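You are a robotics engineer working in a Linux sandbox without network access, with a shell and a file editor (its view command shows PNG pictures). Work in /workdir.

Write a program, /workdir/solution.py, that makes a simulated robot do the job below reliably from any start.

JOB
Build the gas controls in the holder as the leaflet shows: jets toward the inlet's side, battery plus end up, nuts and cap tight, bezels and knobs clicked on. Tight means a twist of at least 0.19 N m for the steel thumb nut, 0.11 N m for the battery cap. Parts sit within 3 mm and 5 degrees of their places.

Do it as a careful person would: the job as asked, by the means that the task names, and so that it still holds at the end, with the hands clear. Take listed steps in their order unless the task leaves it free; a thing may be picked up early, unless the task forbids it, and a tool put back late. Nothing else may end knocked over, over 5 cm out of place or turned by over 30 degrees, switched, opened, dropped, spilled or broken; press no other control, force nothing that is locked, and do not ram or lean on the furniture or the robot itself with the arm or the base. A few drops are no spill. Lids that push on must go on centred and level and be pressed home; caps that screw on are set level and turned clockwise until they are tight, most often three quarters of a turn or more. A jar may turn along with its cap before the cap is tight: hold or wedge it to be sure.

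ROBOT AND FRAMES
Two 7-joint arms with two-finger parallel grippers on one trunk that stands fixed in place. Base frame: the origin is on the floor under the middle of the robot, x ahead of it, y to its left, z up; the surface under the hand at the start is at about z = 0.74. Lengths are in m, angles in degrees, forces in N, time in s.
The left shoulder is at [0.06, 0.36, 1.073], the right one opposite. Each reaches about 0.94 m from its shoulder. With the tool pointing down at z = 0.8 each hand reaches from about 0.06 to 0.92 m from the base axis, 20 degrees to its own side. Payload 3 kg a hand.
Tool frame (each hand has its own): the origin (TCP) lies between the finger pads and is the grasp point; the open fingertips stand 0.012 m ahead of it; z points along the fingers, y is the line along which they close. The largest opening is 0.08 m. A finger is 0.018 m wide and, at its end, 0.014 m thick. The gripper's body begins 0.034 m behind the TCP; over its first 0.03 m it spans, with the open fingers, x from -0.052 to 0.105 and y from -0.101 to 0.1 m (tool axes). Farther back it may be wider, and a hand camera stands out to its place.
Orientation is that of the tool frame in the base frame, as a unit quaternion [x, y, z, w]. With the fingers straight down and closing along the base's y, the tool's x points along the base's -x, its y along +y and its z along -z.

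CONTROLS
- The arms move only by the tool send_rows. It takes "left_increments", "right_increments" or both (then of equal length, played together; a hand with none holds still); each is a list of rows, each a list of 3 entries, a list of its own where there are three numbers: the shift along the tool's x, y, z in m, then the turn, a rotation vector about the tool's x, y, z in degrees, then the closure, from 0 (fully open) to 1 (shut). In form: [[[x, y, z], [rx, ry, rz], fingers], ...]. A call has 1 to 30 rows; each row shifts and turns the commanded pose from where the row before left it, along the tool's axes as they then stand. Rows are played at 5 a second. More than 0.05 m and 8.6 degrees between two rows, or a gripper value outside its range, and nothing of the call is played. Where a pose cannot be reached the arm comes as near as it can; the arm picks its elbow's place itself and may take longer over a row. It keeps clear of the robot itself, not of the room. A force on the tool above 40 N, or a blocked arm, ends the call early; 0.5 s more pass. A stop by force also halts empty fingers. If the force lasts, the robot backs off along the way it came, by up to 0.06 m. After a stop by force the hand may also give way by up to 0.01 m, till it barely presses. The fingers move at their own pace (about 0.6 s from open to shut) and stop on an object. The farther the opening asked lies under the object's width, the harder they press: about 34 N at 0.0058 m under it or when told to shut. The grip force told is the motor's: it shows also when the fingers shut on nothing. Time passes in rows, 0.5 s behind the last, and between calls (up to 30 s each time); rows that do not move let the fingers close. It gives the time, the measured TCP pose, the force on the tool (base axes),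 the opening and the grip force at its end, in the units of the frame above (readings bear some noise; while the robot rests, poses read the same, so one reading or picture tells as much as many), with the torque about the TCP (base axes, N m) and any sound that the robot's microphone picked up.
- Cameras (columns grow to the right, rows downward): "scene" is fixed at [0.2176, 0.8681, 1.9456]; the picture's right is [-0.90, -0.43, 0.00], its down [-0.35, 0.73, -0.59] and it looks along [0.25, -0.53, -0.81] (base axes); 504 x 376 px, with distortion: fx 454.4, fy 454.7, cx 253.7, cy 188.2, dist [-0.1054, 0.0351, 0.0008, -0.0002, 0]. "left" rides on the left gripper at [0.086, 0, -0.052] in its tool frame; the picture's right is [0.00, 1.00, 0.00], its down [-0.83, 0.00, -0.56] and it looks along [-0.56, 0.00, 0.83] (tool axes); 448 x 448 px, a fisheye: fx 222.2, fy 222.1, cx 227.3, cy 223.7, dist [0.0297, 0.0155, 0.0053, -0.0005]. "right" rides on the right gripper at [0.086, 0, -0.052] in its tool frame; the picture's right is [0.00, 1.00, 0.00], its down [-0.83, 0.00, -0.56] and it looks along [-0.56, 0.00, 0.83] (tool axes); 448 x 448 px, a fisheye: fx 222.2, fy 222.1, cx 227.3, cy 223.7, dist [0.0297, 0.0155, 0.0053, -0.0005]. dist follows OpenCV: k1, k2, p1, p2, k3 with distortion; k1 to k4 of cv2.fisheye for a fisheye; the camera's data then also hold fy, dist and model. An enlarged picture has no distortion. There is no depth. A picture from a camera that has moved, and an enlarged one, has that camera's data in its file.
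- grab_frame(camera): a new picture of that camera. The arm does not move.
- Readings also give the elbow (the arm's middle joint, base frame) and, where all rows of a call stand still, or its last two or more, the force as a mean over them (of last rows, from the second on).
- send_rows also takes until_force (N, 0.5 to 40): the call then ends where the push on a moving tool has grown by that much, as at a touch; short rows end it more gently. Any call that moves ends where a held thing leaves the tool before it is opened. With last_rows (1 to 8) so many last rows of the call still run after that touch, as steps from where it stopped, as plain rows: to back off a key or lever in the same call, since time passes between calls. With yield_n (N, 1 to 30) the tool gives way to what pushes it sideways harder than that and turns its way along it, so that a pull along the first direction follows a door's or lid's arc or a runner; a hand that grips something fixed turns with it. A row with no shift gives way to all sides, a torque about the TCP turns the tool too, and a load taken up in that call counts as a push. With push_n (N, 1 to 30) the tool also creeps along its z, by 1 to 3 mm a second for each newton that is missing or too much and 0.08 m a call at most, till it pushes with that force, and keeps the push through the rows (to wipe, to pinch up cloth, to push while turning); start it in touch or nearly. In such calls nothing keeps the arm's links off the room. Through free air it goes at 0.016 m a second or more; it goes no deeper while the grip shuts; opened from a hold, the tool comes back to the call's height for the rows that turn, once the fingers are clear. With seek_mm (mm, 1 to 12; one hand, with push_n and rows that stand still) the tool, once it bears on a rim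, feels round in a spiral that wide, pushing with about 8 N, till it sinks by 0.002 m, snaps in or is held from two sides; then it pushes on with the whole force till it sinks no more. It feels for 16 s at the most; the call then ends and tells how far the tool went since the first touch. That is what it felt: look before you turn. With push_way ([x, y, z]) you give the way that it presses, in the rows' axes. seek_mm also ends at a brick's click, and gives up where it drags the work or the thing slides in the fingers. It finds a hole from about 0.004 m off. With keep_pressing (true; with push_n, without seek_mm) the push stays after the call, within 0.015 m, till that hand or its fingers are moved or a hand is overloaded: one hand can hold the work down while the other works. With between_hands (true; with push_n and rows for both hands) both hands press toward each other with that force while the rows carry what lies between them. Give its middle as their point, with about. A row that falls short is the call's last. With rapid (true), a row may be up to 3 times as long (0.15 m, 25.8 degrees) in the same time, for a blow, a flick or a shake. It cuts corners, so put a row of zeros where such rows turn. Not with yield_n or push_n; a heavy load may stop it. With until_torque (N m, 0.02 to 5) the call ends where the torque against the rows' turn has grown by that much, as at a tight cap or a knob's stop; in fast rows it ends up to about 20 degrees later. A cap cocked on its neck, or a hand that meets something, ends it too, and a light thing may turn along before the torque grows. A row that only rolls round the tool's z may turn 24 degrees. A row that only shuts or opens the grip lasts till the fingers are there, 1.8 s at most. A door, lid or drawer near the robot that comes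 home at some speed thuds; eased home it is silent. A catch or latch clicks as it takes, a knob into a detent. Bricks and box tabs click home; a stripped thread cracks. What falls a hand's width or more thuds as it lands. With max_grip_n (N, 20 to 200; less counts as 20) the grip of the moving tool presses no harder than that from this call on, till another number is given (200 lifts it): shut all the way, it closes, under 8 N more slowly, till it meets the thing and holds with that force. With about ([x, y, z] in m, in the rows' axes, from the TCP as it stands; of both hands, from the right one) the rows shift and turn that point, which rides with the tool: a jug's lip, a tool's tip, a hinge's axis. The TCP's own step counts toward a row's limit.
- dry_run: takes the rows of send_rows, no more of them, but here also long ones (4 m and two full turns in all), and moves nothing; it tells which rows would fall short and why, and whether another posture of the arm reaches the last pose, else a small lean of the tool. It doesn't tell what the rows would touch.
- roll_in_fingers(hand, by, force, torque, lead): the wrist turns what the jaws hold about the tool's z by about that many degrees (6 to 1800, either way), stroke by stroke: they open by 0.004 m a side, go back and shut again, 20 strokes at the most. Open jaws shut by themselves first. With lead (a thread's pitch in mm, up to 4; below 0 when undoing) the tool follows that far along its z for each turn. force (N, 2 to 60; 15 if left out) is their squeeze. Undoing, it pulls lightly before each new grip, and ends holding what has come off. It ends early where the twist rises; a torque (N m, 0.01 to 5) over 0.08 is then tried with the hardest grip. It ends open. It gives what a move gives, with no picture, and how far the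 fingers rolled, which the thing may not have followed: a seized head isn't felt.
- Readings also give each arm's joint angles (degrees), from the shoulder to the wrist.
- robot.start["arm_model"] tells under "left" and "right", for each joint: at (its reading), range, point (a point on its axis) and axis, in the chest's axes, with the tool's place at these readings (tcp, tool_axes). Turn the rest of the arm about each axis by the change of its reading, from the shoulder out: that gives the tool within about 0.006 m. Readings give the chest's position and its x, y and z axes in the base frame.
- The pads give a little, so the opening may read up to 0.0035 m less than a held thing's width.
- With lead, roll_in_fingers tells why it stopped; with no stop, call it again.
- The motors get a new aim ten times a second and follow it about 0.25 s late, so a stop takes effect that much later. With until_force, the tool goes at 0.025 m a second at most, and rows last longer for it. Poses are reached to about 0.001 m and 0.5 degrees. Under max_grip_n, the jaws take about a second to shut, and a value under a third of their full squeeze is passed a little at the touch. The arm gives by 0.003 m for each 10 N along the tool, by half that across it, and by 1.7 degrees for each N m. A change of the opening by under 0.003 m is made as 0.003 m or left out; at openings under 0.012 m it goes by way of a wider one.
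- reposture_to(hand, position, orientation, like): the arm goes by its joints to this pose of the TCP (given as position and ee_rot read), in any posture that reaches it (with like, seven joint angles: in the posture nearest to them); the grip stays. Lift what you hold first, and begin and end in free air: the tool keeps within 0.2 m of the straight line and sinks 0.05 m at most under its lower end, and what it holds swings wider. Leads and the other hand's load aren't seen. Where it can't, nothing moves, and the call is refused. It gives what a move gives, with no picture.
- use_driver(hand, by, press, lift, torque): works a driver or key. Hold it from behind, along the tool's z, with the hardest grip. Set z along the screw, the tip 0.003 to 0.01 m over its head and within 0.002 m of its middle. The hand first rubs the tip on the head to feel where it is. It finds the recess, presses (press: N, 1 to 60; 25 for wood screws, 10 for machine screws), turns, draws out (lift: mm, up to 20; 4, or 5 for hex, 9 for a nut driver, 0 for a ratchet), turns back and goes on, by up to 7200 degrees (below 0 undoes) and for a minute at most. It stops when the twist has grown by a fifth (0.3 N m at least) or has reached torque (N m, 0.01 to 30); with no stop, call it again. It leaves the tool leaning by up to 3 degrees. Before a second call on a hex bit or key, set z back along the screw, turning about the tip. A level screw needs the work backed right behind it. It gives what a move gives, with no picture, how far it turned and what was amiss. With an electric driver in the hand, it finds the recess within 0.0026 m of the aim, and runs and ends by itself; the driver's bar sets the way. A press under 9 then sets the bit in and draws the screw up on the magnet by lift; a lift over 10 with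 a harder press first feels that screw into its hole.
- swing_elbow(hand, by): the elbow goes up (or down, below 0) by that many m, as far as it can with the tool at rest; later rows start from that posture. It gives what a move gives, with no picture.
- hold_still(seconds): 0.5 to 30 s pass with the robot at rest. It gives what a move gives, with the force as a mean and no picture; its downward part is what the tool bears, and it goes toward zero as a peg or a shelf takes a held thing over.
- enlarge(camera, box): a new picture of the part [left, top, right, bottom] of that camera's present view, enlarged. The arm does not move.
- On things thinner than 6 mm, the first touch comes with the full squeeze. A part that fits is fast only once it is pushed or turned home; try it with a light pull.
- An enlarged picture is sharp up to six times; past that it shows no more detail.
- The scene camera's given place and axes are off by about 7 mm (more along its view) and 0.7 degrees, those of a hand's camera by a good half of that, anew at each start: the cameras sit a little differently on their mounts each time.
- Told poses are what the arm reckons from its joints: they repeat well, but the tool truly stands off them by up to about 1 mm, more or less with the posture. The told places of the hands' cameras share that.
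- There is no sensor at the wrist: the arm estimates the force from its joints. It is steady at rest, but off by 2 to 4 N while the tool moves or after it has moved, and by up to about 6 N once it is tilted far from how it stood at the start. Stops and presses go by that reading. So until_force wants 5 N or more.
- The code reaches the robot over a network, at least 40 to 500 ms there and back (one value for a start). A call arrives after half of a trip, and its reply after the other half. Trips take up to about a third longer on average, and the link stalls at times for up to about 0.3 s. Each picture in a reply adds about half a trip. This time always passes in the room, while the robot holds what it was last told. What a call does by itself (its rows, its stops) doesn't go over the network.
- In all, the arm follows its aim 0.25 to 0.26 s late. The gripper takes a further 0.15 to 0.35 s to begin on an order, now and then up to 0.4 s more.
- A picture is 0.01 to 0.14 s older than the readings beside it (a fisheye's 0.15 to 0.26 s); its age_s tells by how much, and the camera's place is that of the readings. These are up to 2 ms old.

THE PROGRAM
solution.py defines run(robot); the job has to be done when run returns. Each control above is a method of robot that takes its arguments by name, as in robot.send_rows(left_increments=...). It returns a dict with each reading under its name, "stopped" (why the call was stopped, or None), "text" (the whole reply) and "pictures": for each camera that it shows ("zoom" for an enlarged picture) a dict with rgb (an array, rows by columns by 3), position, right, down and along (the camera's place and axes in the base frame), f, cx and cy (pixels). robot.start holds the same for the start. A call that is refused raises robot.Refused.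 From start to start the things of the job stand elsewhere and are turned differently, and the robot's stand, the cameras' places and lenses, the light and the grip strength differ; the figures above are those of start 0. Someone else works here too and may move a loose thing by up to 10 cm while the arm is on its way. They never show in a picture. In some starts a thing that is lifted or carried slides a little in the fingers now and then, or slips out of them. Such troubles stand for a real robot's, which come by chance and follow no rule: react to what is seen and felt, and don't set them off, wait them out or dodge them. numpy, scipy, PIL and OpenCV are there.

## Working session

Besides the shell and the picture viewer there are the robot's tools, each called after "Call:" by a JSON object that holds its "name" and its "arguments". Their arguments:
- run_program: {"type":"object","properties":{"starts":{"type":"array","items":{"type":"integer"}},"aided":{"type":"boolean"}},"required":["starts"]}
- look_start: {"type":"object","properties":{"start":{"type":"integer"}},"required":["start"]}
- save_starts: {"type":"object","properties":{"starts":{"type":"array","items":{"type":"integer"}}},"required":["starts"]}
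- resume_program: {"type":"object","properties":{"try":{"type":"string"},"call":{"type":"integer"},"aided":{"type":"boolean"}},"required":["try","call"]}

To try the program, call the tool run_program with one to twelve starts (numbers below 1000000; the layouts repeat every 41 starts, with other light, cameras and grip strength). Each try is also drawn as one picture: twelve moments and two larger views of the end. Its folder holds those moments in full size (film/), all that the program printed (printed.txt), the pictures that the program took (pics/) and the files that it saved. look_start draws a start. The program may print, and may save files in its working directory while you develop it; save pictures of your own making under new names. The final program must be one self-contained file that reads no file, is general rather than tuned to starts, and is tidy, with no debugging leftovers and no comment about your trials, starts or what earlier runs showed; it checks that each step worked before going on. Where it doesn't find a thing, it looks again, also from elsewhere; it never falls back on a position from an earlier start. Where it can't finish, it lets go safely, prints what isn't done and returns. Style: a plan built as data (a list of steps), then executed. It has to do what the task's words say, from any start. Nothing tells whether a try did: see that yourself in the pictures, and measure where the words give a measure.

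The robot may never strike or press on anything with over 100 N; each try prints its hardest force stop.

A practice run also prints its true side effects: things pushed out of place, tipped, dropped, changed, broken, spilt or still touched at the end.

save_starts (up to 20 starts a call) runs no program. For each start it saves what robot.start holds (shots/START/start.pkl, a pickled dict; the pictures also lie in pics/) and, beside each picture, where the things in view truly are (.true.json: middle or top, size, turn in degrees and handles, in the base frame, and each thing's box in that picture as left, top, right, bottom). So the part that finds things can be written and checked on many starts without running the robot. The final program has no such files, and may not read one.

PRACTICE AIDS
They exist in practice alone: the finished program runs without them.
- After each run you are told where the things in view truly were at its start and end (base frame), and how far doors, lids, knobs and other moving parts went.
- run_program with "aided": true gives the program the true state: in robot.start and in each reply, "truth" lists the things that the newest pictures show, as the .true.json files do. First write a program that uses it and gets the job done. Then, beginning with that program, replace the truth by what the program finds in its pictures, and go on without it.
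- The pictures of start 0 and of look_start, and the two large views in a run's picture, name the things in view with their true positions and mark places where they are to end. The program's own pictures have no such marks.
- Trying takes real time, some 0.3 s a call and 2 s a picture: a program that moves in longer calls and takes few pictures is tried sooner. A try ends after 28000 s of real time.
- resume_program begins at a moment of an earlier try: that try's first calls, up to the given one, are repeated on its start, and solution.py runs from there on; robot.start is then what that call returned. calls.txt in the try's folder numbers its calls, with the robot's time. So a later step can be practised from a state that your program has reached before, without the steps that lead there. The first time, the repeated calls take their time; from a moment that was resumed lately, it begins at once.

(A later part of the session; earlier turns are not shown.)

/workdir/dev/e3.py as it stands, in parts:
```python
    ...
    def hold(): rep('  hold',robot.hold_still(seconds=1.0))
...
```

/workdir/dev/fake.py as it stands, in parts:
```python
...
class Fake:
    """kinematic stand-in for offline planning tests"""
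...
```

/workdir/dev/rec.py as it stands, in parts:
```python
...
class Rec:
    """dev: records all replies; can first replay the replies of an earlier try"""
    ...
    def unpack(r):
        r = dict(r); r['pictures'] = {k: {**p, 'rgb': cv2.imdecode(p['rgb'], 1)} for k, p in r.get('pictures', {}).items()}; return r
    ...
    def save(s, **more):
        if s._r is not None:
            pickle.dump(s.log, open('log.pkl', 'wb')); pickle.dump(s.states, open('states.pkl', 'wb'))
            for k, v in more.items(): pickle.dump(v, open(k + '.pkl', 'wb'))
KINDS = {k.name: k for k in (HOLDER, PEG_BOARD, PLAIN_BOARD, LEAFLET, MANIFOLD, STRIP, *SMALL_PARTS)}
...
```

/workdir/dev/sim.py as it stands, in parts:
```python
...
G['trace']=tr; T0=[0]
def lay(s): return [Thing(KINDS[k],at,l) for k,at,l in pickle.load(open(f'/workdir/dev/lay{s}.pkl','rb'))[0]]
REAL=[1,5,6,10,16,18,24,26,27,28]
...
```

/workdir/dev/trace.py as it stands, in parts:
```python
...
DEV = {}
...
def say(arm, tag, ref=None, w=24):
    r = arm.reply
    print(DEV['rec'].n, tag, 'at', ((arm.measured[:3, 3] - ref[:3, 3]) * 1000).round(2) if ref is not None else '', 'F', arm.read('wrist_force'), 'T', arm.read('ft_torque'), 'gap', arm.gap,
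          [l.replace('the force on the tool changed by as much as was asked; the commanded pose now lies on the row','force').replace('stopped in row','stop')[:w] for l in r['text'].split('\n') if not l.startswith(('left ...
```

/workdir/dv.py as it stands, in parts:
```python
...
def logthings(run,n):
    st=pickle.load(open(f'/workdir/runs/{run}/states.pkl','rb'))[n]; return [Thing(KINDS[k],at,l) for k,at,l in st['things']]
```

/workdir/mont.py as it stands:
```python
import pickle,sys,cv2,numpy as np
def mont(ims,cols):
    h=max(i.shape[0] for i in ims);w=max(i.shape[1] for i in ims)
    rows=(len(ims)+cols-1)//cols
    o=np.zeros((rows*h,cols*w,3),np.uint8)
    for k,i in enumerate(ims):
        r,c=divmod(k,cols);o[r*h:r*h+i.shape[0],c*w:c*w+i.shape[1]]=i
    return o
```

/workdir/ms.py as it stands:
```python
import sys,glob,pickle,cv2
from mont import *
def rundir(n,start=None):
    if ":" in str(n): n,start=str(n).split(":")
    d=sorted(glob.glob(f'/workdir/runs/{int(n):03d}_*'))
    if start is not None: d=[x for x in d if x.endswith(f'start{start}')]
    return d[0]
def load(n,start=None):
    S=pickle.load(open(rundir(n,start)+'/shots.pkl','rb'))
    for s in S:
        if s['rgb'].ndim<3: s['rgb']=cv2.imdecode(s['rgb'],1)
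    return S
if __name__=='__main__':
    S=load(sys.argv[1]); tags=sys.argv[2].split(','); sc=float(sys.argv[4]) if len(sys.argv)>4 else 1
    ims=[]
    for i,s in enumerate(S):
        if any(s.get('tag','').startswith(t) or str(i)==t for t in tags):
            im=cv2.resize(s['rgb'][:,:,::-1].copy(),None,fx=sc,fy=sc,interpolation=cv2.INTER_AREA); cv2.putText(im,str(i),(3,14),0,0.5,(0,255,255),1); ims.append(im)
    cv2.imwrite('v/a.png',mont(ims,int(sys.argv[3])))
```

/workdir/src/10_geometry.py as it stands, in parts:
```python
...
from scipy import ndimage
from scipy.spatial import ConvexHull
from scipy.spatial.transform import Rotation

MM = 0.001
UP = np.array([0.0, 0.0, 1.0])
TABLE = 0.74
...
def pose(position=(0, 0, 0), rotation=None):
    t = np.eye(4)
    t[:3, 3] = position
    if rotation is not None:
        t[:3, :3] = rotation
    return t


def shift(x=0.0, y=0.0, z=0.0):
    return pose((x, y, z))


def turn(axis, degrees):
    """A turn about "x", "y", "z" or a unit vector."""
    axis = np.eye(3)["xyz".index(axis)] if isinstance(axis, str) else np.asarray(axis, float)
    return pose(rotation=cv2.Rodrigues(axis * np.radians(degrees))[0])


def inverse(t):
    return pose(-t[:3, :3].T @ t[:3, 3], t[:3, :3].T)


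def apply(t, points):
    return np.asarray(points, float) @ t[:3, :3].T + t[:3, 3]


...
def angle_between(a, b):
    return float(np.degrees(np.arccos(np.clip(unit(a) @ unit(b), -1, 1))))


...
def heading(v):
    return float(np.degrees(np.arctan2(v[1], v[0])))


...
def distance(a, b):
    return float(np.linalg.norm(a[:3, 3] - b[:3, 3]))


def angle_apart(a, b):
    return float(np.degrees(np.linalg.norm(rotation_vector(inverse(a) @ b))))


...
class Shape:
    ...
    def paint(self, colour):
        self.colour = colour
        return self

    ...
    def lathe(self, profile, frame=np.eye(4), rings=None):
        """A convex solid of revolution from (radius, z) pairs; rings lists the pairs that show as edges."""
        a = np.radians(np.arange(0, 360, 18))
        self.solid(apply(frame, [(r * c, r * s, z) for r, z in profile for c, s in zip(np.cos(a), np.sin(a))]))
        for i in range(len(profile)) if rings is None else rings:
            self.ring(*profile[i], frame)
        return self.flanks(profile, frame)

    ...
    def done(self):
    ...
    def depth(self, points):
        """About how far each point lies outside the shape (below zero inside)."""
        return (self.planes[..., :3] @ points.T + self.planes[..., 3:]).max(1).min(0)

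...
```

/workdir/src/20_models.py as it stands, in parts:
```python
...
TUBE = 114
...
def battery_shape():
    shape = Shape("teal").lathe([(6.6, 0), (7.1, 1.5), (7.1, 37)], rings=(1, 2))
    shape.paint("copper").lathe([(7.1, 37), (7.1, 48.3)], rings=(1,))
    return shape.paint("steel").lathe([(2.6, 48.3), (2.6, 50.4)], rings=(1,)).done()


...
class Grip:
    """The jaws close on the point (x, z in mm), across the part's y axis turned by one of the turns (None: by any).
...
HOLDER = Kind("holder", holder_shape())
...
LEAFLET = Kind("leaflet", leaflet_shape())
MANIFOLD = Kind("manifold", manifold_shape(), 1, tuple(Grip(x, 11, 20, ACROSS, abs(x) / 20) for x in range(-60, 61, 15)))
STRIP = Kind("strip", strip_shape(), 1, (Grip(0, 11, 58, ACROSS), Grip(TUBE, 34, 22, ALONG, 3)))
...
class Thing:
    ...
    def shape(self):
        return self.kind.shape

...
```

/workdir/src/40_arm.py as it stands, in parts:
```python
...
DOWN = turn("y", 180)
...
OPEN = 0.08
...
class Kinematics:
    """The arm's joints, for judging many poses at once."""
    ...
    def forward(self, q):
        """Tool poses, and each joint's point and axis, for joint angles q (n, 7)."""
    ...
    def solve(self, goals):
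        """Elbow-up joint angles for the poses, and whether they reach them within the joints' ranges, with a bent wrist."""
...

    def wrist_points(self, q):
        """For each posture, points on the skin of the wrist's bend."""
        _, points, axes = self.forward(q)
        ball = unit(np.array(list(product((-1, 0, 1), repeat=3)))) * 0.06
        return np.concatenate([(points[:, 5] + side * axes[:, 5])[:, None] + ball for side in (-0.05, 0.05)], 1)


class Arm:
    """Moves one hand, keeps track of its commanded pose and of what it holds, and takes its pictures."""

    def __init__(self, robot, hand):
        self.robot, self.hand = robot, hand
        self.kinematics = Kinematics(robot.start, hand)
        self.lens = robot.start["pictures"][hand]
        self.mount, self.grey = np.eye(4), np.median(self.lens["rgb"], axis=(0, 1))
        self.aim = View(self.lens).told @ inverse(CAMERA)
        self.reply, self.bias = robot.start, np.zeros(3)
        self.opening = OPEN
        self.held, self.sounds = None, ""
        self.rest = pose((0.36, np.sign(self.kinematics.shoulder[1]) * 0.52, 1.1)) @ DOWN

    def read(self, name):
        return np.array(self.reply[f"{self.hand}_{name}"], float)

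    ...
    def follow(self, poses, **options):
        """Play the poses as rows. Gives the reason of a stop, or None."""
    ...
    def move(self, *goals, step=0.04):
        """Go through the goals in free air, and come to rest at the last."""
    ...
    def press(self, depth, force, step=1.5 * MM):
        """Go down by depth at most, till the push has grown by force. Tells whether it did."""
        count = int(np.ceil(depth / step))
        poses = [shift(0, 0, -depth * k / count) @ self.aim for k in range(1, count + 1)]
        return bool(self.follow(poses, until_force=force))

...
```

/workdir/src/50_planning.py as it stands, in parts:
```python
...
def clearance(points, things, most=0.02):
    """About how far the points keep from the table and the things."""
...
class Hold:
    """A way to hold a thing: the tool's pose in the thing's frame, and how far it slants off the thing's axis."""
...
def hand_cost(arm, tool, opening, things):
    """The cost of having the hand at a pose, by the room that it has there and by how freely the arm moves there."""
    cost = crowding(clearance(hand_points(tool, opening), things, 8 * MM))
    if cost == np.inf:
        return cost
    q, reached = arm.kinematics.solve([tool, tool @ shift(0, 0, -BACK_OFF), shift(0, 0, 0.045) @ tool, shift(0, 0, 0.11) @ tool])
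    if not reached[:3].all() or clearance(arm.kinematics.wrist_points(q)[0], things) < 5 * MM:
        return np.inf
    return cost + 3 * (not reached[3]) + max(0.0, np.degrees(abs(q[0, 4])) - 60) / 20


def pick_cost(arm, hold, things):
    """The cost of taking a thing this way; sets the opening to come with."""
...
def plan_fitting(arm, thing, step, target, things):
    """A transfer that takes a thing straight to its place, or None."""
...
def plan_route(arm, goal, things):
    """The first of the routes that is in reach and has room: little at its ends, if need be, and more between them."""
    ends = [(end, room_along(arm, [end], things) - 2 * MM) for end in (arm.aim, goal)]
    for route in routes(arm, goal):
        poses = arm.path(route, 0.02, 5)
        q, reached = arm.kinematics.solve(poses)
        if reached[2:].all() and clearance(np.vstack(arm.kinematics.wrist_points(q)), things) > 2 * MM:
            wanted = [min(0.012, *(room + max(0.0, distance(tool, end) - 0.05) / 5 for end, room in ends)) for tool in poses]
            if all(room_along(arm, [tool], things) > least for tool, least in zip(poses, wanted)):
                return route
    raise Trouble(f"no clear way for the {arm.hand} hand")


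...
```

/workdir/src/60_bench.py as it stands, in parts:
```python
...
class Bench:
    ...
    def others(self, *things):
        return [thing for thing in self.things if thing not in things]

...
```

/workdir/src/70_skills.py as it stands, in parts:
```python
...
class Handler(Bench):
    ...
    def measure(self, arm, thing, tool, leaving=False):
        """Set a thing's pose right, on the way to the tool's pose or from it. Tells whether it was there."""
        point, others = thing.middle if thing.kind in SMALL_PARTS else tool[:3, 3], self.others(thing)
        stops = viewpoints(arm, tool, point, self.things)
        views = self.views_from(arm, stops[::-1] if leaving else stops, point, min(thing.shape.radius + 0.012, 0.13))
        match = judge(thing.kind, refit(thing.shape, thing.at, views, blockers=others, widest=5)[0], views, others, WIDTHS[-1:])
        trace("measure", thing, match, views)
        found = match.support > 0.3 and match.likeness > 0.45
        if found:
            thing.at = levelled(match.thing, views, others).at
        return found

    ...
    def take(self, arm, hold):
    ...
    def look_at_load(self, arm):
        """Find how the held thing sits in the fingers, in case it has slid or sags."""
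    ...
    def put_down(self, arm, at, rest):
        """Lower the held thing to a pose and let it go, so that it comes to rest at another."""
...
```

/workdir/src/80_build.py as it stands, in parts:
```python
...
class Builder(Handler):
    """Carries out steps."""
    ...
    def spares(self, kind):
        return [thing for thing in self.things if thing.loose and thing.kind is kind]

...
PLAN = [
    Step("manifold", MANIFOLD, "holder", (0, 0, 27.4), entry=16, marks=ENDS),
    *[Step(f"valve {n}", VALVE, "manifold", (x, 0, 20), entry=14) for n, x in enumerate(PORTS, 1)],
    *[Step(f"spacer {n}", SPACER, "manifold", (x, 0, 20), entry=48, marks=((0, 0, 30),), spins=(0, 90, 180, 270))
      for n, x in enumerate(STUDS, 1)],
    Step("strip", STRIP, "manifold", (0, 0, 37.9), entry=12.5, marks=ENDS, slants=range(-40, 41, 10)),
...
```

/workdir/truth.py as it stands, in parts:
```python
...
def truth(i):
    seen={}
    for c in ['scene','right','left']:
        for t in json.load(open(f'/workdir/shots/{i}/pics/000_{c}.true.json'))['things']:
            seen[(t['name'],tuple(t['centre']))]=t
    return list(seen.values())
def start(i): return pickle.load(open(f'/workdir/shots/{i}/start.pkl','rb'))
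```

View /workdir/v/a.png

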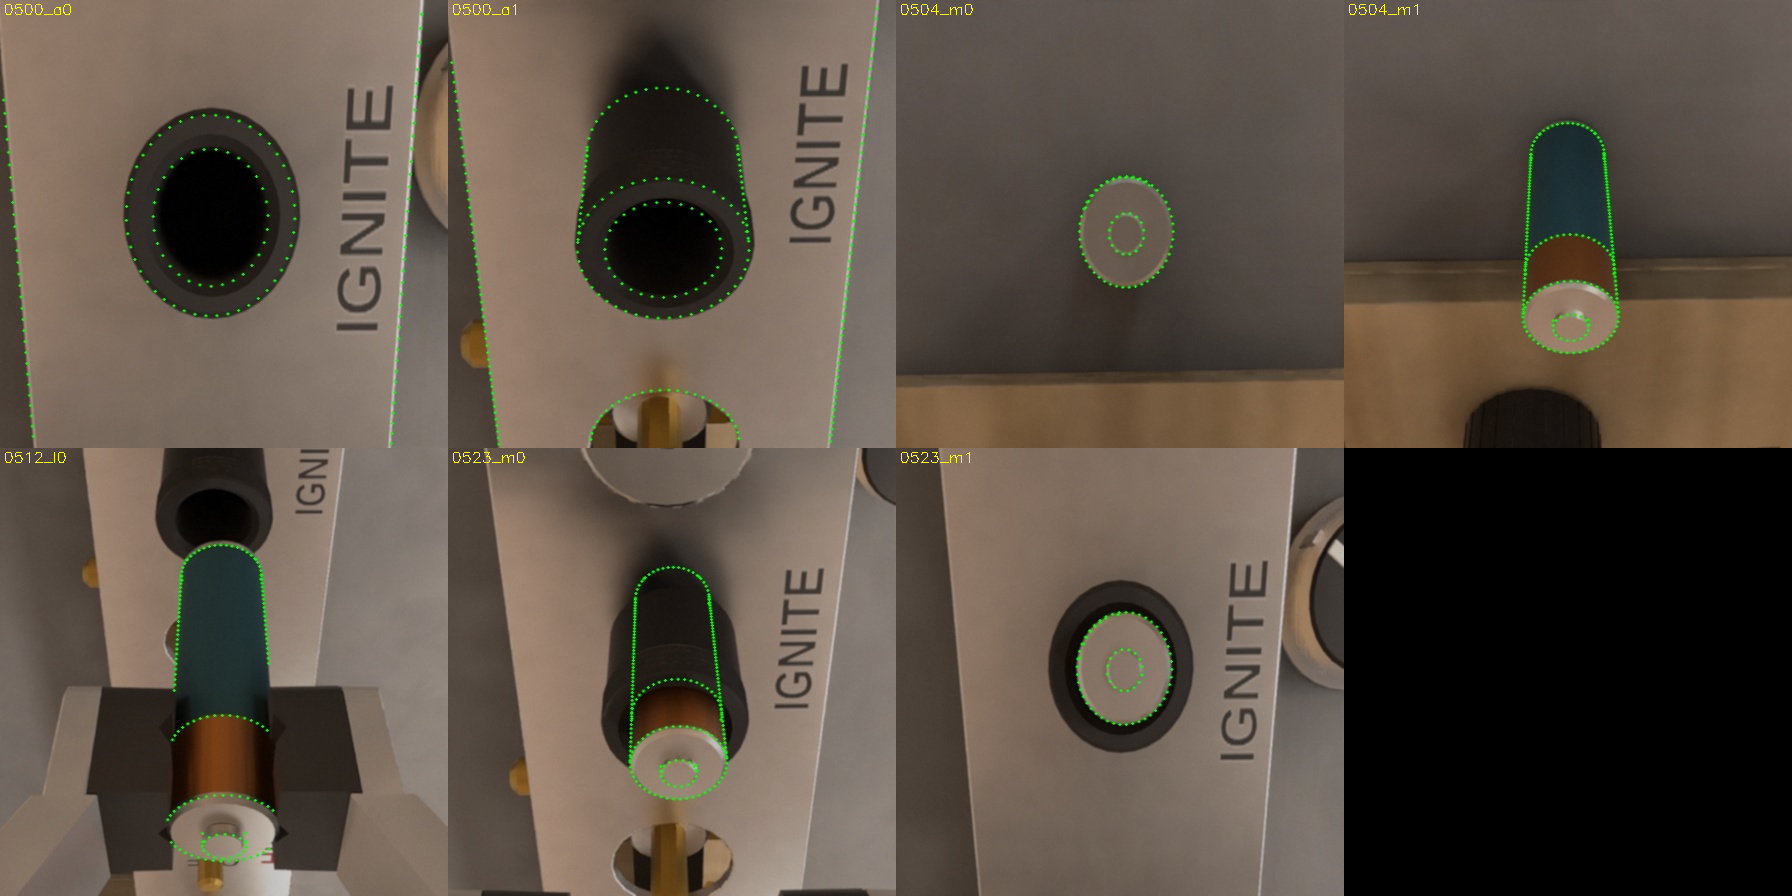

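```bash
cd /workdir && python3 - <<'E'
import re
def sub(f,a,b,c=1):
    s=open(f).read(); assert s.count(a)>=1,(f,a); open(f,'w').write(s.replace(a,b) if c==0 else s.replace(a,b,c))
sub('src/20_models.py','''    shape.paint("copper").lathe([(7.1, 37), (7.1, 48.3)], rings=(1,))
    return shape.paint("steel").lathe([(2.6, 48.3), (2.6, 50.4)], rings=(1,)).done()''',
'''    shape.paint("copper").lathe([(7.1, 37), (7.1, 47.5)], rings=())
    shape.paint("steel").lathe([(7.1, 47.5), (7.1, 48.3)], rings=(1,))
    return shape.lathe([(2.6, 48.3), (2.6, 50.2)], rings=(1,)).done()''')
sub('src/70_skills.py','found = match.support > 0.3 and match.likeness > 0.45','found = match.support > 0.3 and match.support + match.likeness > 0.85')
s=open('src/40_arm.py').read()
a=s.index('    def wrist_points'); b=s.index('class Arm:')
s=s[:a]+'''    def wrist_room(self, q, things):
        """How far the housing of the wrist's bend keeps from the table and the things, in the worst of these postures."""
        _, points, axes = self.forward(q)
        core = np.vstack([points[:, 5] + along * axes[:, 5] for along in (-0.01, 0.035, 0.078)])
        near = [thing.skin for thing in things if thing.shape.depth(apply(inverse(thing.at), core)).min() < 0.09]
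        return min([core[:, 2].min() - TABLE] + [cdist(core, skin).min() for skin in near]) - 0.055


'''+s[b:]
open('src/40_arm.py','w').write(s)
sub('src/10_geometry.py','from scipy.spatial import ConvexHull\n','from scipy.spatial import ConvexHull\nfrom scipy.spatial.distance import cdist\n')
sub('src/50_planning.py','clearance(arm.kinematics.wrist_points(q)[0], things) < 5 * MM:','arm.kinematics.wrist_room(q[:1], things) < 0.012:')
sub('src/50_planning.py','clearance(np.vstack(arm.kinematics.wrist_points(q)), things) > 2 * MM:','arm.kinematics.wrist_room(q, things) > 7 * MM:')
sub('src/50_planning.py','''    return cost + 3 * (not reached[3]) + max(0.0, np.degrees(abs(q[0, 4])) - 60) / 20''',
'''    cost += 3 * sum(distance(tool, other) < 0.012 and angle_apart(tool, other) < 12 for other in arm.mishaps)
    return cost + 3 * (not reached[3]) + max(0.0, np.degrees(abs(q[0, 4])) - 60) / 20''')
sub('src/50_planning.py','by the room that it has there and by how freely the arm moves there.','by its room there, by how freely the arm moves, and by mishaps.')
sub('src/40_arm.py','self.held, self.sounds = None, ""','self.held, self.sounds, self.mishaps = None, "", []')
E
cat > /tmp/a.py <<'E'
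from dv import *
log=pickle.load(open('runs/020_start1/log.pkl','rb'))
st=Rec.unpack(log[0][2])
print(st['arm_model']['left']['axis'],st['arm_model']['left']['at'])
K=Kinematics(st,'right')
things=logthings('020_start1',382)
for n in (395,397,398,399,400):
    r=log[n][2]; q=np.radians([r['right_joint angles']]); t=K.forward(q)[0]
    q2=K.solve(t)[0]
    print(n,K.wrist_room(q,things),K.wrist_room(q2,things),np.degrees(q2).round())
# all 'leant' notices in old logs
for f in sorted(glob.glob('runs/*/log.pkl')):
    L=pickle.load(open(f,'rb'))
    x=[(i,l) for i,(n,k,r) in enumerate(L) for l in r.get('text','').split('\n') if 'leant' in l]
    if x: print(f,x[:4])
E
./py /tmp/a.py; cat dev/fake.py; ./py dev/sim.py lay:1; cat /tmp/sim_lay1.txt
```

```text
[[0.0, 0.0, -1.0], [0.0966, 0.9953, 0.0], [0.4165, -0.0404, -0.9082], [0.2103, 0.9762, 0.053], [-0.8294, 0.1494, 0.5383], [0.1773, 0.9842, -0.0001], [-0.0011, 0.0002, 1.0]] [5.54, -24.74, 7.28, 147.18, 3.61, 57.37, 10.24]
395 0.03182634025344105 0.03156090475883035 [[  22.   66.   -0.   62.  -50.   23. -110.]]
397 -0.003702219095549998 -0.0033453033588558972 [[  22.   77.    0.   48.  -43.   25. -118.]]
398 -0.006891320915385336 -0.006135123029291659 [[  22.   79.    0.   45.  -42.   26. -119.]]
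399 -0.00925673751603364 -0.008503970515545092 [[  22.   79.    0.   43.  -42.   26. -120.]]
400 -0.009680590665154178 -0.00886639684766937 [[  22.   80.    0.   42.  -42.   26. -120.]]
runs/020_start1/log.pkl [(398, 'the right forearm leant on something, up to 10 N'), (399, 'the right forearm leant on something, up to 27 N'), (400, 'the right forearm leant on something, up to 45 N'), (401, 'the right forearm leant on something, up to 14 N')]
from dv import *
class Fake:
    """kinematic stand-in for offline planning tests"""
    Refused=RuntimeError
    def __init__(s,n):
        s.start=start(n); s.T={h:View(s.start['pictures'][h]).told@inverse(CAMERA) for h in HANDS}; s.K={h:Kinematics(s.start,h) for h in HANDS}; s.gap={h:0.08 for h in HANDS}; s.rows=0
    def send_rows(s,**k):
        r={'stopped':None,'text':''}
        for h in HANDS:
            for d,w,c in k.get(h+'_increments',[]):
                assert np.linalg.norm(d)<=0.05 and np.linalg.norm(w)<=8.6,(d,w)
                s.T[h]=s.T[h]@nudge([*d,*np.radians(w)]); s.gap[h]=0.08*(1-c); s.rows+=1
            r[h+'_position']=s.T[h][:3,3]; r[h+'_ee_rot']=Rotation.from_matrix(s.T[h][:3,:3]).as_quat(); r[h+'_finger_gap']=s.gap[h]
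            r[h+'_joint angles']=np.degrees(s.K[h].solve([s.T[h]])[0][0])
        return r
lay:1 FAIL strip [(array([0.89 , 0.067, 0.761]), 0)] reloc 4 rows 1274 58s 
R cap r c4.7 from [ 0.739 -0.034  0.758] t29 z15 sl-30 lean 1 -> [ 0.48 -0.05  0.76] t16 lean 14 [26s]
R knob l c1.3 from [0.674 0.132 0.765] t0 z18 sl0 lean 0 -> [0.48 0.1  0.75] t0 lean 0 [46s]
  manifold l c2.1 from [0.803 0.061 0.773] t0 z16 sl0 lean 0 -> [0.7  0.09 0.8 ] t0 lean 0 [49s]
  valve 1 l c0.3 from [0.863 0.336 0.778] t0 z42 sl0 lean 0 -> [0.7  0.19 0.81] t0 lean 0 [49s]
R valve l c3.5 from [0.885 0.43  0.778] t0 z42 sl-20 lean 20 -> [ 0.57 -0.02  0.78] t0 lean 20 [50s]
  valve 2 r c0.7 from [ 0.569 -0.024  0.778] t0 z42 sl0 lean 0 -> [0.7  0.11 0.81] t0 lean 0 [51s]
R valve r c11.5 from [0.6   0.254 0.752] t90 z52 sl-45 lean 45 -> [ 0.57 -0.02  0.78] t0 lean 45 [53s]
  valve 3 r c0.2 from [ 0.569 -0.024  0.778] t0 z42 sl0 lean 0 -> [0.7  0.03 0.81] t0 lean 0 [53s]
  spacer 1 l c1.0 from [0.625 0.402 0.758] t0 z25 sl0 lean 0 -> [0.69 0.25 0.8 ] t0 lean 0 [54s]
  spacer 2 l c0.8 from [0.585 0.292 0.758] t0 z25 sl0 lean 0 -> [ 0.69 -0.07  0.8 ] t0 lean 0 [55s]
```

```bash
cd /workdir && sed -i 's/wrist_room(q\[:1\], things) < 0.012:/wrist_room(q[:1], things) < 6 * MM:/; s/wrist_room(q, things) > 7 \* MM:/wrist_room(q, things) > 2 * MM:/' src/50_planning.py && cat truth.py && cat > /tmp/a.py <<'E'
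from dv import *
for t in truth(1): print(t)
for i in range(30):
    T={t['name']:t for t in truth(i)}
    print(i,[(k[:8],np.round(v['centre'],3).tolist(),v.get('turn'),v['tilt']) for k,v in T.items() if 'strip' in k or 'manif' in k or 'holder' in k])
E
./py /tmp/a.py | cut -c1-250
```

```text
import json,pickle,numpy as np
def truth(i):
    seen={}
    for c in ['scene','right','left']:
        for t in json.load(open(f'/workdir/shots/{i}/pics/000_{c}.true.json'))['things']:
            seen[(t['name'],tuple(t['centre']))]=t
    return list(seen.values())
def start(i): return pickle.load(open(f'/workdir/shots/{i}/start.pkl','rb'))
{'name': 'gas manifold', 'centre': [0.803, 0.062, 0.774], 'size': [0.344, 0.044, 0.068], 'yaw': -91.0, 'tilt': 0, 'foot_top_z': [0.74, 0.808], 'box': [81, 277, 215, 310]}
{'name': 'control strip', 'centre': [0.89, 0.069, 0.762], 'size': [0.356, 0.058, 0.045], 'yaw': -95.0, 'tilt': 0, 'foot_top_z': [0.74, 0.785], 'box': [96, 292, 221, 324]}
{'name': 'gas valve', 'centre': [0.885, 0.43, 0.779], 'size': [0.024, 0.053, 0.077], 'yaw': 42.0, 'tilt': 0, 'foot_top_z': [0.74, 0.817], 'box': [275, 303, 297, 332]}
{'name': 'gas valve', 'centre': [0.863, 0.336, 0.779], 'size': [0.024, 0.053, 0.077], 'yaw': -54.0, 'tilt': 0, 'foot_top_z': [0.74, 0.817], 'box': [245, 296, 262, 327]}
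{'name': 'gas valve', 'centre': [0.6, 0.254, 0.752], 'size': [0.024, 0.053, 0.077], 'yaw': 144.0, 'tilt': 90, 'foot_top_z': [0.74, 0.764], 'box': [200, 205, 231, 243]}
{'name': 'white spacer', 'centre': [0.625, 0.402, 0.758], 'size': [0.015, 0.014, 0.036], 'yaw': 126.0, 'tilt': 0, 'foot_top_z': [0.74, 0.776], 'box': [291, 228, 303, 245]}
{'name': 'white spacer', 'centre': [0.585, 0.292, 0.758], 'size': [0.015, 0.014, 0.036], 'yaw': 18.0, 'tilt': 0, 'foot_top_z': [0.74, 0.776], 'box': [237, 211, 247, 229]}
{'name': 'teal battery', 'centre': [0.51, -0.323, 0.765], 'size': [0.014, 0.014, 0.05], 'yaw': 56.0, 'tilt': 0, 'foot_top_z': [0.74, 0.79], 'box': [-22, 191, -5, 206]}
{'name': 'black bezel', 'centre': [0.596, 0.076, 0.747], 'size': [0.048, 0.048, 0.014], 'yaw': -109.0, 'tilt': 0, 'foot_top_z': [0.74, 0.754], 'box': [120, 211, 143, 233]}
{'name': 'small silver knob', 'centre': [0.674, 0.132, 0.765], 'size': [0.038, 0.038, 0.027], 'yaw': -85.0, 'tilt': 0, 'foot_top_z': [0.752, 0.779], 'box': [153, 246, 173, 268]}
{'name': 'black bezel', 'centre': [0.594, -0.17, 0.747], 'size': [0.048, 0.048, 0.014], 'yaw': -32.0, 'tilt': 0, 'foot_top_z': [0.74, 0.754], 'box': [34, 213, 51, 232]}
{'name': 'small silver knob', 'centre': [0.829, -0.182, 0.767], 'size': [0.038, 0.038, 0.027], 'yaw': -62.0, 'tilt': 0, 'foot_top_z': [0.754, 0.781], 'box': [65, 285, 81, 301]}
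{'name': 'black bezel', 'centre': [0.912, -0.277, 0.761], 'size': [0.048, 0.048, 0.014], 'yaw': -134.0, 'tilt': 0, 'foot_top_z': [0.754, 0.768], 'box': [56, 300, 70, 311]}
{'name': 'small silver knob', 'centre': [0.604, -0.245, 0.753], 'size': [0.038, 0.038, 0.027], 'yaw': 153.0, 'tilt': 0, 'foot_top_z': [0.74, 0.767], 'box': [16, 218, 32, 235]}
{'name': 'steel thumb nut', 'centre': [0.747, 0.523, 0.761], 'size': [0.025, 0.025, 0.015], 'yaw': 135.0, 'tilt': 0, 'foot_top_z': [0.754, 0.769], 'box': [329, 272, 341, 283]}
{'name': 'steel thumb nut', 'centre': [0.661, 0.49, 0.761], 'size': [0.025, 0.025, 0.015], 'yaw': 29.0, 'tilt': 0, 'foot_top_z': [0.754, 0.769], 'box': [327, 244, 339, 257]}
0 [('gas mani', [0.75, 0.1, 0.774], None, 0), ('control ', [0.85, 0.124, 0.762], None, 0)]
1 [('gas mani', [0.803, 0.062, 0.774], None, 0), ('control ', [0.89, 0.069, 0.762], None, 0)]
2 [('gas mani', [0.644, 0.054, 0.774], None, 0), ('control ', [0.753, 0.019, 0.762], None, 0)]
3 [('gas mani', [0.653, 0.007, 0.774], None, 0), ('control ', [0.755, 0.017, 0.762], None, 0)]
4 [('gas mani', [0.7, 0.182, 0.774], None, 0), ('control ', [0.791, 0.129, 0.762], None, 0)]
5 [('gas mani', [0.752, -0.002, 0.774], None, 0), ('control ', [0.824, -0.013, 0.762], None, 0)]
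6 [('gas mani', [0.737, 0.029, 0.774], None, 0), ('control ', [0.835, 0.061, 0.762], None, 0)]
7 [('gas mani', [0.628, 0.174, 0.774], None, 0), ('control ', [0.724, 0.137, 0.762], None, 0)]
8 [('gas mani', [0.74, 0.007, 0.774], None, 0), ('control ', [0.83, 0.018, 0.762], None, 0)]
9 [('gas mani', [0.622, 0.113, 0.774], None, 0), ('control ', [0.747, 0.144, 0.762], None, 0)]
10 [('gas mani', [0.691, 0.045, 0.774], None, 0), ('control ', [0.794, 0.019, 0.762], None, 0)]
11 [('gas mani', [0.635, 0.089, 0.774], None, 0), ('control ', [0.736, 0.128, 0.762], None, 0)]
12 [('gas mani', [0.655, 0.06, 0.774], None, 0), ('control ', [0.752, 0.083, 0.762], None, 0)]
13 [('gas mani', [0.623, 0.07, 0.774], None, 0), ('control ', [0.735, 0.035, 0.762], None, 0)]
14 [('gas mani', [0.704, -0.052, 0.774], None, 0), ('control ', [0.776, -0.013, 0.762], None, 0)]
15 [('gas mani', [0.422, 0.069, 0.774], None, 0), ('control ', [0.778, 0.04, 0.762], None, 0)]
16 [('gas mani', [0.751, 0.073, 0.774], None, 0), ('control ', [0.836, 0.063, 0.762], None, 0)]
17 [('gas mani', [0.717, -0.077, 0.774], None, 0), ('control ', [0.852, -0.037, 0.762], None, 0)]
18 [('gas mani', [0.423, 0.263, 0.774], None, 0), ('control ', [0.794, 0.134, 0.762], None, 0)]
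19 [('gas mani', [0.644, -0.076, 0.774], None, 0), ('control ', [0.741, -0.077, 0.762], None, 0)]
20 [('gas mani', [0.734, 0.078, 0.774], None, 0), ('control ', [0.837, 0.089, 0.762], None, 0)]
21 [('gas mani', [0.621, 0.113, 0.774], None, 0), ('control ', [0.732, 0.069, 0.762], None, 0)]
22 [('gas mani', [0.65, -0.058, 0.774], None, 0), ('control ', [0.747, -0.048, 0.762], None, 0)]
23 [('gas mani', [0.632, -0.067, 0.774], None, 0), ('control ', [0.719, -0.045, 0.762], None, 0)]
24 [('gas mani', [0.695, -0.06, 0.774], None, 0), ('control ', [0.779, -0.071, 0.762], None, 0)]
25 [('gas mani', [0.79, -0.013, 0.774], None, 0), ('control ', [0.892, -0.017, 0.762], None, 0)]
26 [('gas mani', [0.691, -0.013, 0.774], None, 0), ('control ', [0.778, -0.015, 0.762], None, 0)]
27 [('gas mani', [0.535, 0.16, 0.774], None, 0), ('control ', [0.876, 0.053, 0.762], None, 0)]
28 [('gas mani', [0.79, 0.075, 0.774], None, 0), ('control ', [0.885, 0.049, 0.762], None, 0)]
29 [('gas mani', [0.683, -0.018, 0.774], None, 0), ('control ', [0.791, -0.004, 0.762], None, 0)]
```

```bash
cd /workdir && cat > dev/far.py <<'E'
from dev.fake import *
import dv, dataclasses, time
def lay(s): return [Thing(KINDS[k],at,l) for k,at,l in pickle.load(open(f'/workdir/dev/lay{s}.pkl','rb'))[0]]
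for s in [1,5,6,10,16,18,24,26,27,28]:
    T=lay(s); h=T[0]; print(s,h.at[:2,3].round(3),[(t.kind.name[:5],apply(inverse(h.at),t.at[:3,3])[:2].round(3),round(heading((inverse(h.at)@t.at)[:3,0]))) for t in T if t.kind in (STRIP,LEAFLET,MANIFOLD)])
b=Builder(Fake(1)); rng=np.random.default_rng(0)
step=[s for s in PLAN if s.name=='strip'][0]
for k in range(24):
    holder=Thing(HOLDER,pose((rng.uniform(0.65,0.70),rng.uniform(-0.08,0.16),TABLE))@turn('z',-90),False)
    fut={'holder':holder}
    for st in PLAN[:6]: fut[st.name]=Thing(st.kind,fut[st.on].at@pose(np.array(st.place)*MM),False)
    at=holder.at@shift(rng.uniform(-.04,.04),rng.uniform(0.185,0.215))@turn('z',rng.uniform(-7,7)+180*(k%4==3))
    things=list(fut.values())+[Thing(LEAFLET,holder.at@shift(0,0.29),False)]
    out=[]
    for off in (0,10,20,30):
        kind=dataclasses.replace(STRIP,grips=(Grip(TUBE,34,22,(90+off,270+off,90-off,270-off),3),))
        th=Thing(kind,at); tr=[t for a in b.arms for t in [plan_fitting(a,th,step,fut['manifold'].at@pose(np.array(step.place)*MM),things)] if t]
        if tr: t=min(tr,key=lambda t:t.cost); out.append(f'{off}: {t.arm.hand[0]} c{t.cost:.1f} sl{t.hold.slant}')
    tube=apply(at,(TUBE*MM,0,0))
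    print(k,holder.at[:2,3].round(2),tube[:2].round(3),'%.3f'%min(np.linalg.norm((tube-a.kinematics.shoulder)[:2]) for a in b.arms),out,flush=True)
E
time ./py dev/far.py
```

```text
1 [0.689 0.086] [('strip', array([0.018, 0.201]), -6), ('manif', array([0.024, 0.102]), -1), ('leafl', array([-0.053,  0.285]), -1)]
5 [ 0.639 -0.012] [('strip', array([0.001, 0.186]), 0), ('manif', array([-0.01 ,  0.101]), -1), ('leafl', array([-0.036,  0.274]), -2)]
6 [0.64  0.038] [('strip', array([-0.026,  0.194]), -3), ('manif', array([0.006, 0.085]), -6), ('leafl', array([0.036, 0.259]), 0)]
10 [0.589 0.038] [('strip', array([0.019, 0.205]), -3), ('manif', array([-0.006,  0.09 ]), 4), ('leafl', array([0.021, 0.275]), 0)]
16 [0.64  0.087] [('strip', array([0.024, 0.196]), 1), ('manif', array([0.015, 0.1  ]), 1), ('leafl', array([0.006, 0.283]), 1)]
18 [0.59  0.136] [('strip', array([0.003, 0.205]), 1), ('manif', array([-0.131, -0.155]), -159), ('leafl', array([-0.092,  0.288]), 0)]
24 [ 0.589 -0.062] [('strip', array([0.008, 0.191]), -2), ('manif', array([-0.002,  0.119]), 179), ('leafl', array([-0.057,  0.264]), 3)]
26 [ 0.588 -0.012] [('strip', array([0.001, 0.189]), -3), ('manif', array([0.001, 0.089]), 0), ('leafl', array([0.117, 0.269]), 5)]
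27 [0.688 0.088] [('strip', array([0.034, 0.188]), 2), ('manif', array([-0.075, -0.141]), -171), ('leafl', array([0.036, 0.265]), -6)]
28 [0.687 0.037] [('strip', array([-0.01 ,  0.197]), -5), ('manif', array([-0.038,  0.09 ]), -3), ('leafl', array([0.028, 0.288]), 0)]
0 [ 0.68 -0.02] [ 0.876 -0.092] 0.859 ['0: r c4.8 sl-20', '10: r c4.2 sl-20', '20: r c4.1 sl-20', '30: r c5.9 sl-20']
1 [0.7  0.07] [ 0.909 -0.066] 0.898 []
2 [ 0.69 -0.08] [ 0.883 -0.222] 0.835 ['0: r c4.2 sl-20', '10: r c4.1 sl-20', '20: r c4.2 sl-20', '30: r c4.3 sl-20']
3 [0.66 0.13] [0.855 0.238] 0.804 ['0: l c4.3 sl-10', '10: l c4.3 sl-10', '20: l c4.3 sl-10', '30: l c4.3 sl-10']
4 [ 0.65 -0.05] [ 0.859 -0.178] 0.819 ['0: r c3.6 sl-10', '10: r c3.5 sl-10', '20: r c3.5 sl-10', '30: r c3.6 sl-10']
5 [0.67 0.16] [0.879 0.007] 0.892 []
6 [0.68 0.01] [ 0.892 -0.071] 0.880 []
7 [0.67 0.04] [0.882 0.119] 0.857 []
8 [ 0.68 -0.  ] [ 0.871 -0.124] 0.844 ['0: r c4.3 sl-20', '10: r c4.2 sl-20', '20: r c4.1 sl-20', '30: r c4.2 sl-20']
9 [ 0.69 -0.03] [ 0.891 -0.149] 0.858 ['0: r c4.3 sl-20', '10: r c4.2 sl-20', '20: r c4.2 sl-20', '30: r c8.0 sl-20']
10 [ 0.69 -0.02] [ 0.872 -0.167] 0.834 ['0: r c4.3 sl-20', '10: r c4.2 sl-20', '20: r c4.1 sl-20', '30: r c4.2 sl-20']
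11 [0.66 0.03] [0.862 0.118] 0.838 ['20: l c5.0 sl-20', '30: l c5.0 sl-20']
12 [ 0.67 -0.03] [ 0.867 -0.113] 0.844 ['0: r c4.3 sl-20', '10: r c4.2 sl-20', '20: r c4.1 sl-20', '30: r c4.2 sl-20']
13 [ 0.68 -0.03] [ 0.869 -0.181] 0.828 ['0: r c3.6 sl-10', '10: r c3.6 sl-10', '20: r c3.4 sl-10', '30: r c3.5 sl-10']
14 [0.68 0.14] [0.895 0.033] 0.897 []
15 [0.67 0.07] [0.886 0.143] 0.854 ['10: l c5.0 sl-20', '30: l c5.4 sl-30']
16 [0.69 0.04] [ 0.894 -0.077] 0.881 []
17 [0.69 0.09] [ 0.882 -0.058] 0.875 ['0: r c4.8 sl-30', '10: r c4.6 sl-30']
18 [0.7  0.15] [0.921 0.078] 0.906 []
19 [ 0.7  -0.04] [0.901 0.032] 0.902 []
20 [ 0.67 -0.02] [ 0.88  -0.162] 0.844 ['0: r c4.3 sl-20', '10: r c4.2 sl-20', '20: r c4.1 sl-20', '30: r c4.2 sl-20']
21 [0.68 0.03] [ 0.87  -0.122] 0.844 ['0: r c4.3 sl-20', '10: r c4.2 sl-20', '20: r c4.2 sl-20', '30: r c4.2 sl-20']
22 [ 0.68 -0.07] [ 0.873 -0.205] 0.828 ['0: r c3.5 sl-10', '10: r c3.5 sl-10', '20: r c3.5 sl-10', '30: r c3.6 sl-10']
23 [0.68 0.14] [0.898 0.291] 0.841 ['0: l c5.0 sl-20', '10: l c4.9 sl-20', '20: l c4.9 sl-20', '30: l c4.9 sl-20']
real	0m17.546s
user	0m17.403s
sys	0m0.112s
```

```bash
cd /workdir && ./py - <<'E'
import pickle
x=pickle.load(open('dev/lay27.pkl','rb')); print(len(x)); print([(k,at[:3,3].round(3)) for k,at,l in x[0]]); print(x[1:])
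E
cat dev/sv.py | head -40
```

```text
2
[('holder', array([0.688, 0.088, 0.738])), ('strip', array([0.875, 0.054, 0.738])), ('manifold', array([0.546, 0.163, 0.738])), ('board with pegs', array([0.75 , 0.416, 0.738])), ('plain board', array([ 0.75 , -0.267,  0.738])), ('leaflet', array([0.953, 0.052, 0.738])), ('cap', array([ 0.887, -0.35 ,  0.74 ])), ('valve', array([0.788, 0.249, 0.754])), ('valve', array([0.82 , 0.569, 0.754])), ('valve', array([0.938, 0.348, 0.754])), ('spacer', array([0.644, 0.231, 0.74 ])), ('spacer', array([0.805, 0.353, 0.754])), ('battery', array([ 0.77 , -0.122,  0.74 ])), ('bezel', array([ 0.75 , -0.368,  0.754])), ('knob', array([ 0.79, -0.05,  0.74])), ('bezel', array([ 0.642, -0.052,  0.743])), ('knob', array([ 0.926, -0.241,  0.74 ])), ('bezel', array([ 0.584, -0.253,  0.74 ])), ('knob', array([ 0.667, -0.366,  0.754])), ('nut', array([0.613, 0.499, 0.74 ])), ('nut', array([0.742, 0.067, 0.74 ]))]
(None,)
from dv import *
STARTS=[1,5,6,10,12,16,18,22,24,26,27,28]
def data(s):
    run=f'019_start{s}'; LOGS.clear(); large,scan=pickle.load(open(f'runs/{run}/scan.pkl','rb'))
    return run,large,scan,logthings(run,large[1])
def ortho(views,items,px=0.0018):
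    xs,ys=np.meshgrid(np.arange(1.1,0.28,-px),np.arange(0.72,-0.66,-px),indexing='ij'); P=np.stack([xs,ys,np.full(xs.shape,TABLE+0.014)],-1)
    out=np.zeros(xs.shape+(3,)); best=np.full(xs.shape,1e9)
    for v in views:
        uv=v.project(P); d=np.abs(uv-224).max(-1)+np.where((uv[...,1]>330)&(np.abs(uv[...,0]-224)>110),60,0); ok=(np.abs(uv-224).max(-1)<223)&(d<best)
        out[ok]=sample(v.rgb,uv)[ok]; best[ok]=d[ok]
    im=out[...,::-1].astype(np.uint8).copy()
    for t in items:
        p=apply(t.at,t.shape.points); p=p[p[:,2]<TABLE+0.025]
        for x,y,z in p[::2]: cv2.circle(im,(int((0.72-y)/px),int((1.1-x)/px)),0,(0,255,0),-1)
    return im
```

```bash
cd /workdir && cat > dev/x1.py <<'E'


def run(robot):
    robot = Rec(robot); b = Builder(robot); DEV['rec'] = robot
    s = min((26, 27), key=lambda s: np.abs(np.array(pickle.load(open(f'/workdir/shots/{s}/start.pkl', 'rb'))['right_position']) - robot.start['right_position']).sum())
    b.things = [Thing(KINDS[k], at, l) for k, at, l in pickle.load(open(f'/workdir/dev/lay{s}.pkl', 'rb'))[0]]; b.holder = b.things[0]
    st = pickle.load(open(f'/workdir/runs/019_start{s}/states.pkl', 'rb')); st = st[min(st)]
    for a, v in zip(b.arms, st['arms']): a.mount, a.grey = v['mount'], v['grey']
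    strip = b.spares(STRIP)[0]; arm = b.arms[1]
    try:
        if s == 27:
            p = apply(strip.at, (0.168, -0.012, 0.0206))
            for force in (8, 15):
                p = apply(strip.at, (0.160, -0.012, 0.0206))
                tools = [pose(p + 0.018 * UP) @ turn('z', yaw) @ turn('y', -lean) @ DOWN @ shift(0, 0, -0.002) for lean in (15, 20, 25, 30) for yaw in (15, 0, 30)]
                tool = min(tools, key=lambda t: hand_cost(arm, t, 0, b.things)); print(hand_cost(arm, tool, 0, b.things), angle_between(tool[:3, 2], -UP), tool[:3, 3])
                b.measure(arm, strip, tool); arm.opening = 0; arm.move(tool)
                arm.press(0.015, 6); say(arm, 'touch', tool)
                arm.follow([shift(-0.002 * k) @ arm.aim for k in range(0, 8)], push_n=force, push_way=(-UP @ arm.aim[:3, :3]).tolist()); say(arm, 'drag', tool)
                arm.move(shift(0, 0, 0.03) @ arm.aim); arm.opening = OPEN
                b.measure(arm, strip, tool, True)
        else:
            for off in (25, 50):
                hold = Hold(strip, shift(TUBE * MM, 0, 0.034) @ turn('z', 90 + off) @ DOWN, 0.022, opening=0.036)
                print('off', off, pick_cost(arm, hold, b.others(strip)))
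                b.take(arm, hold); say(arm, 'held'); robot.hold_still(seconds=8); b.look_at_load(arm); b.put_down(arm, strip.at, strip.at)
    except Exception: traceback.print_exc(limit=-2)
    robot.save()
E
./build dev/rec.py dev/trace.py dev/x1.py
```

```text
2062 solution.py
```

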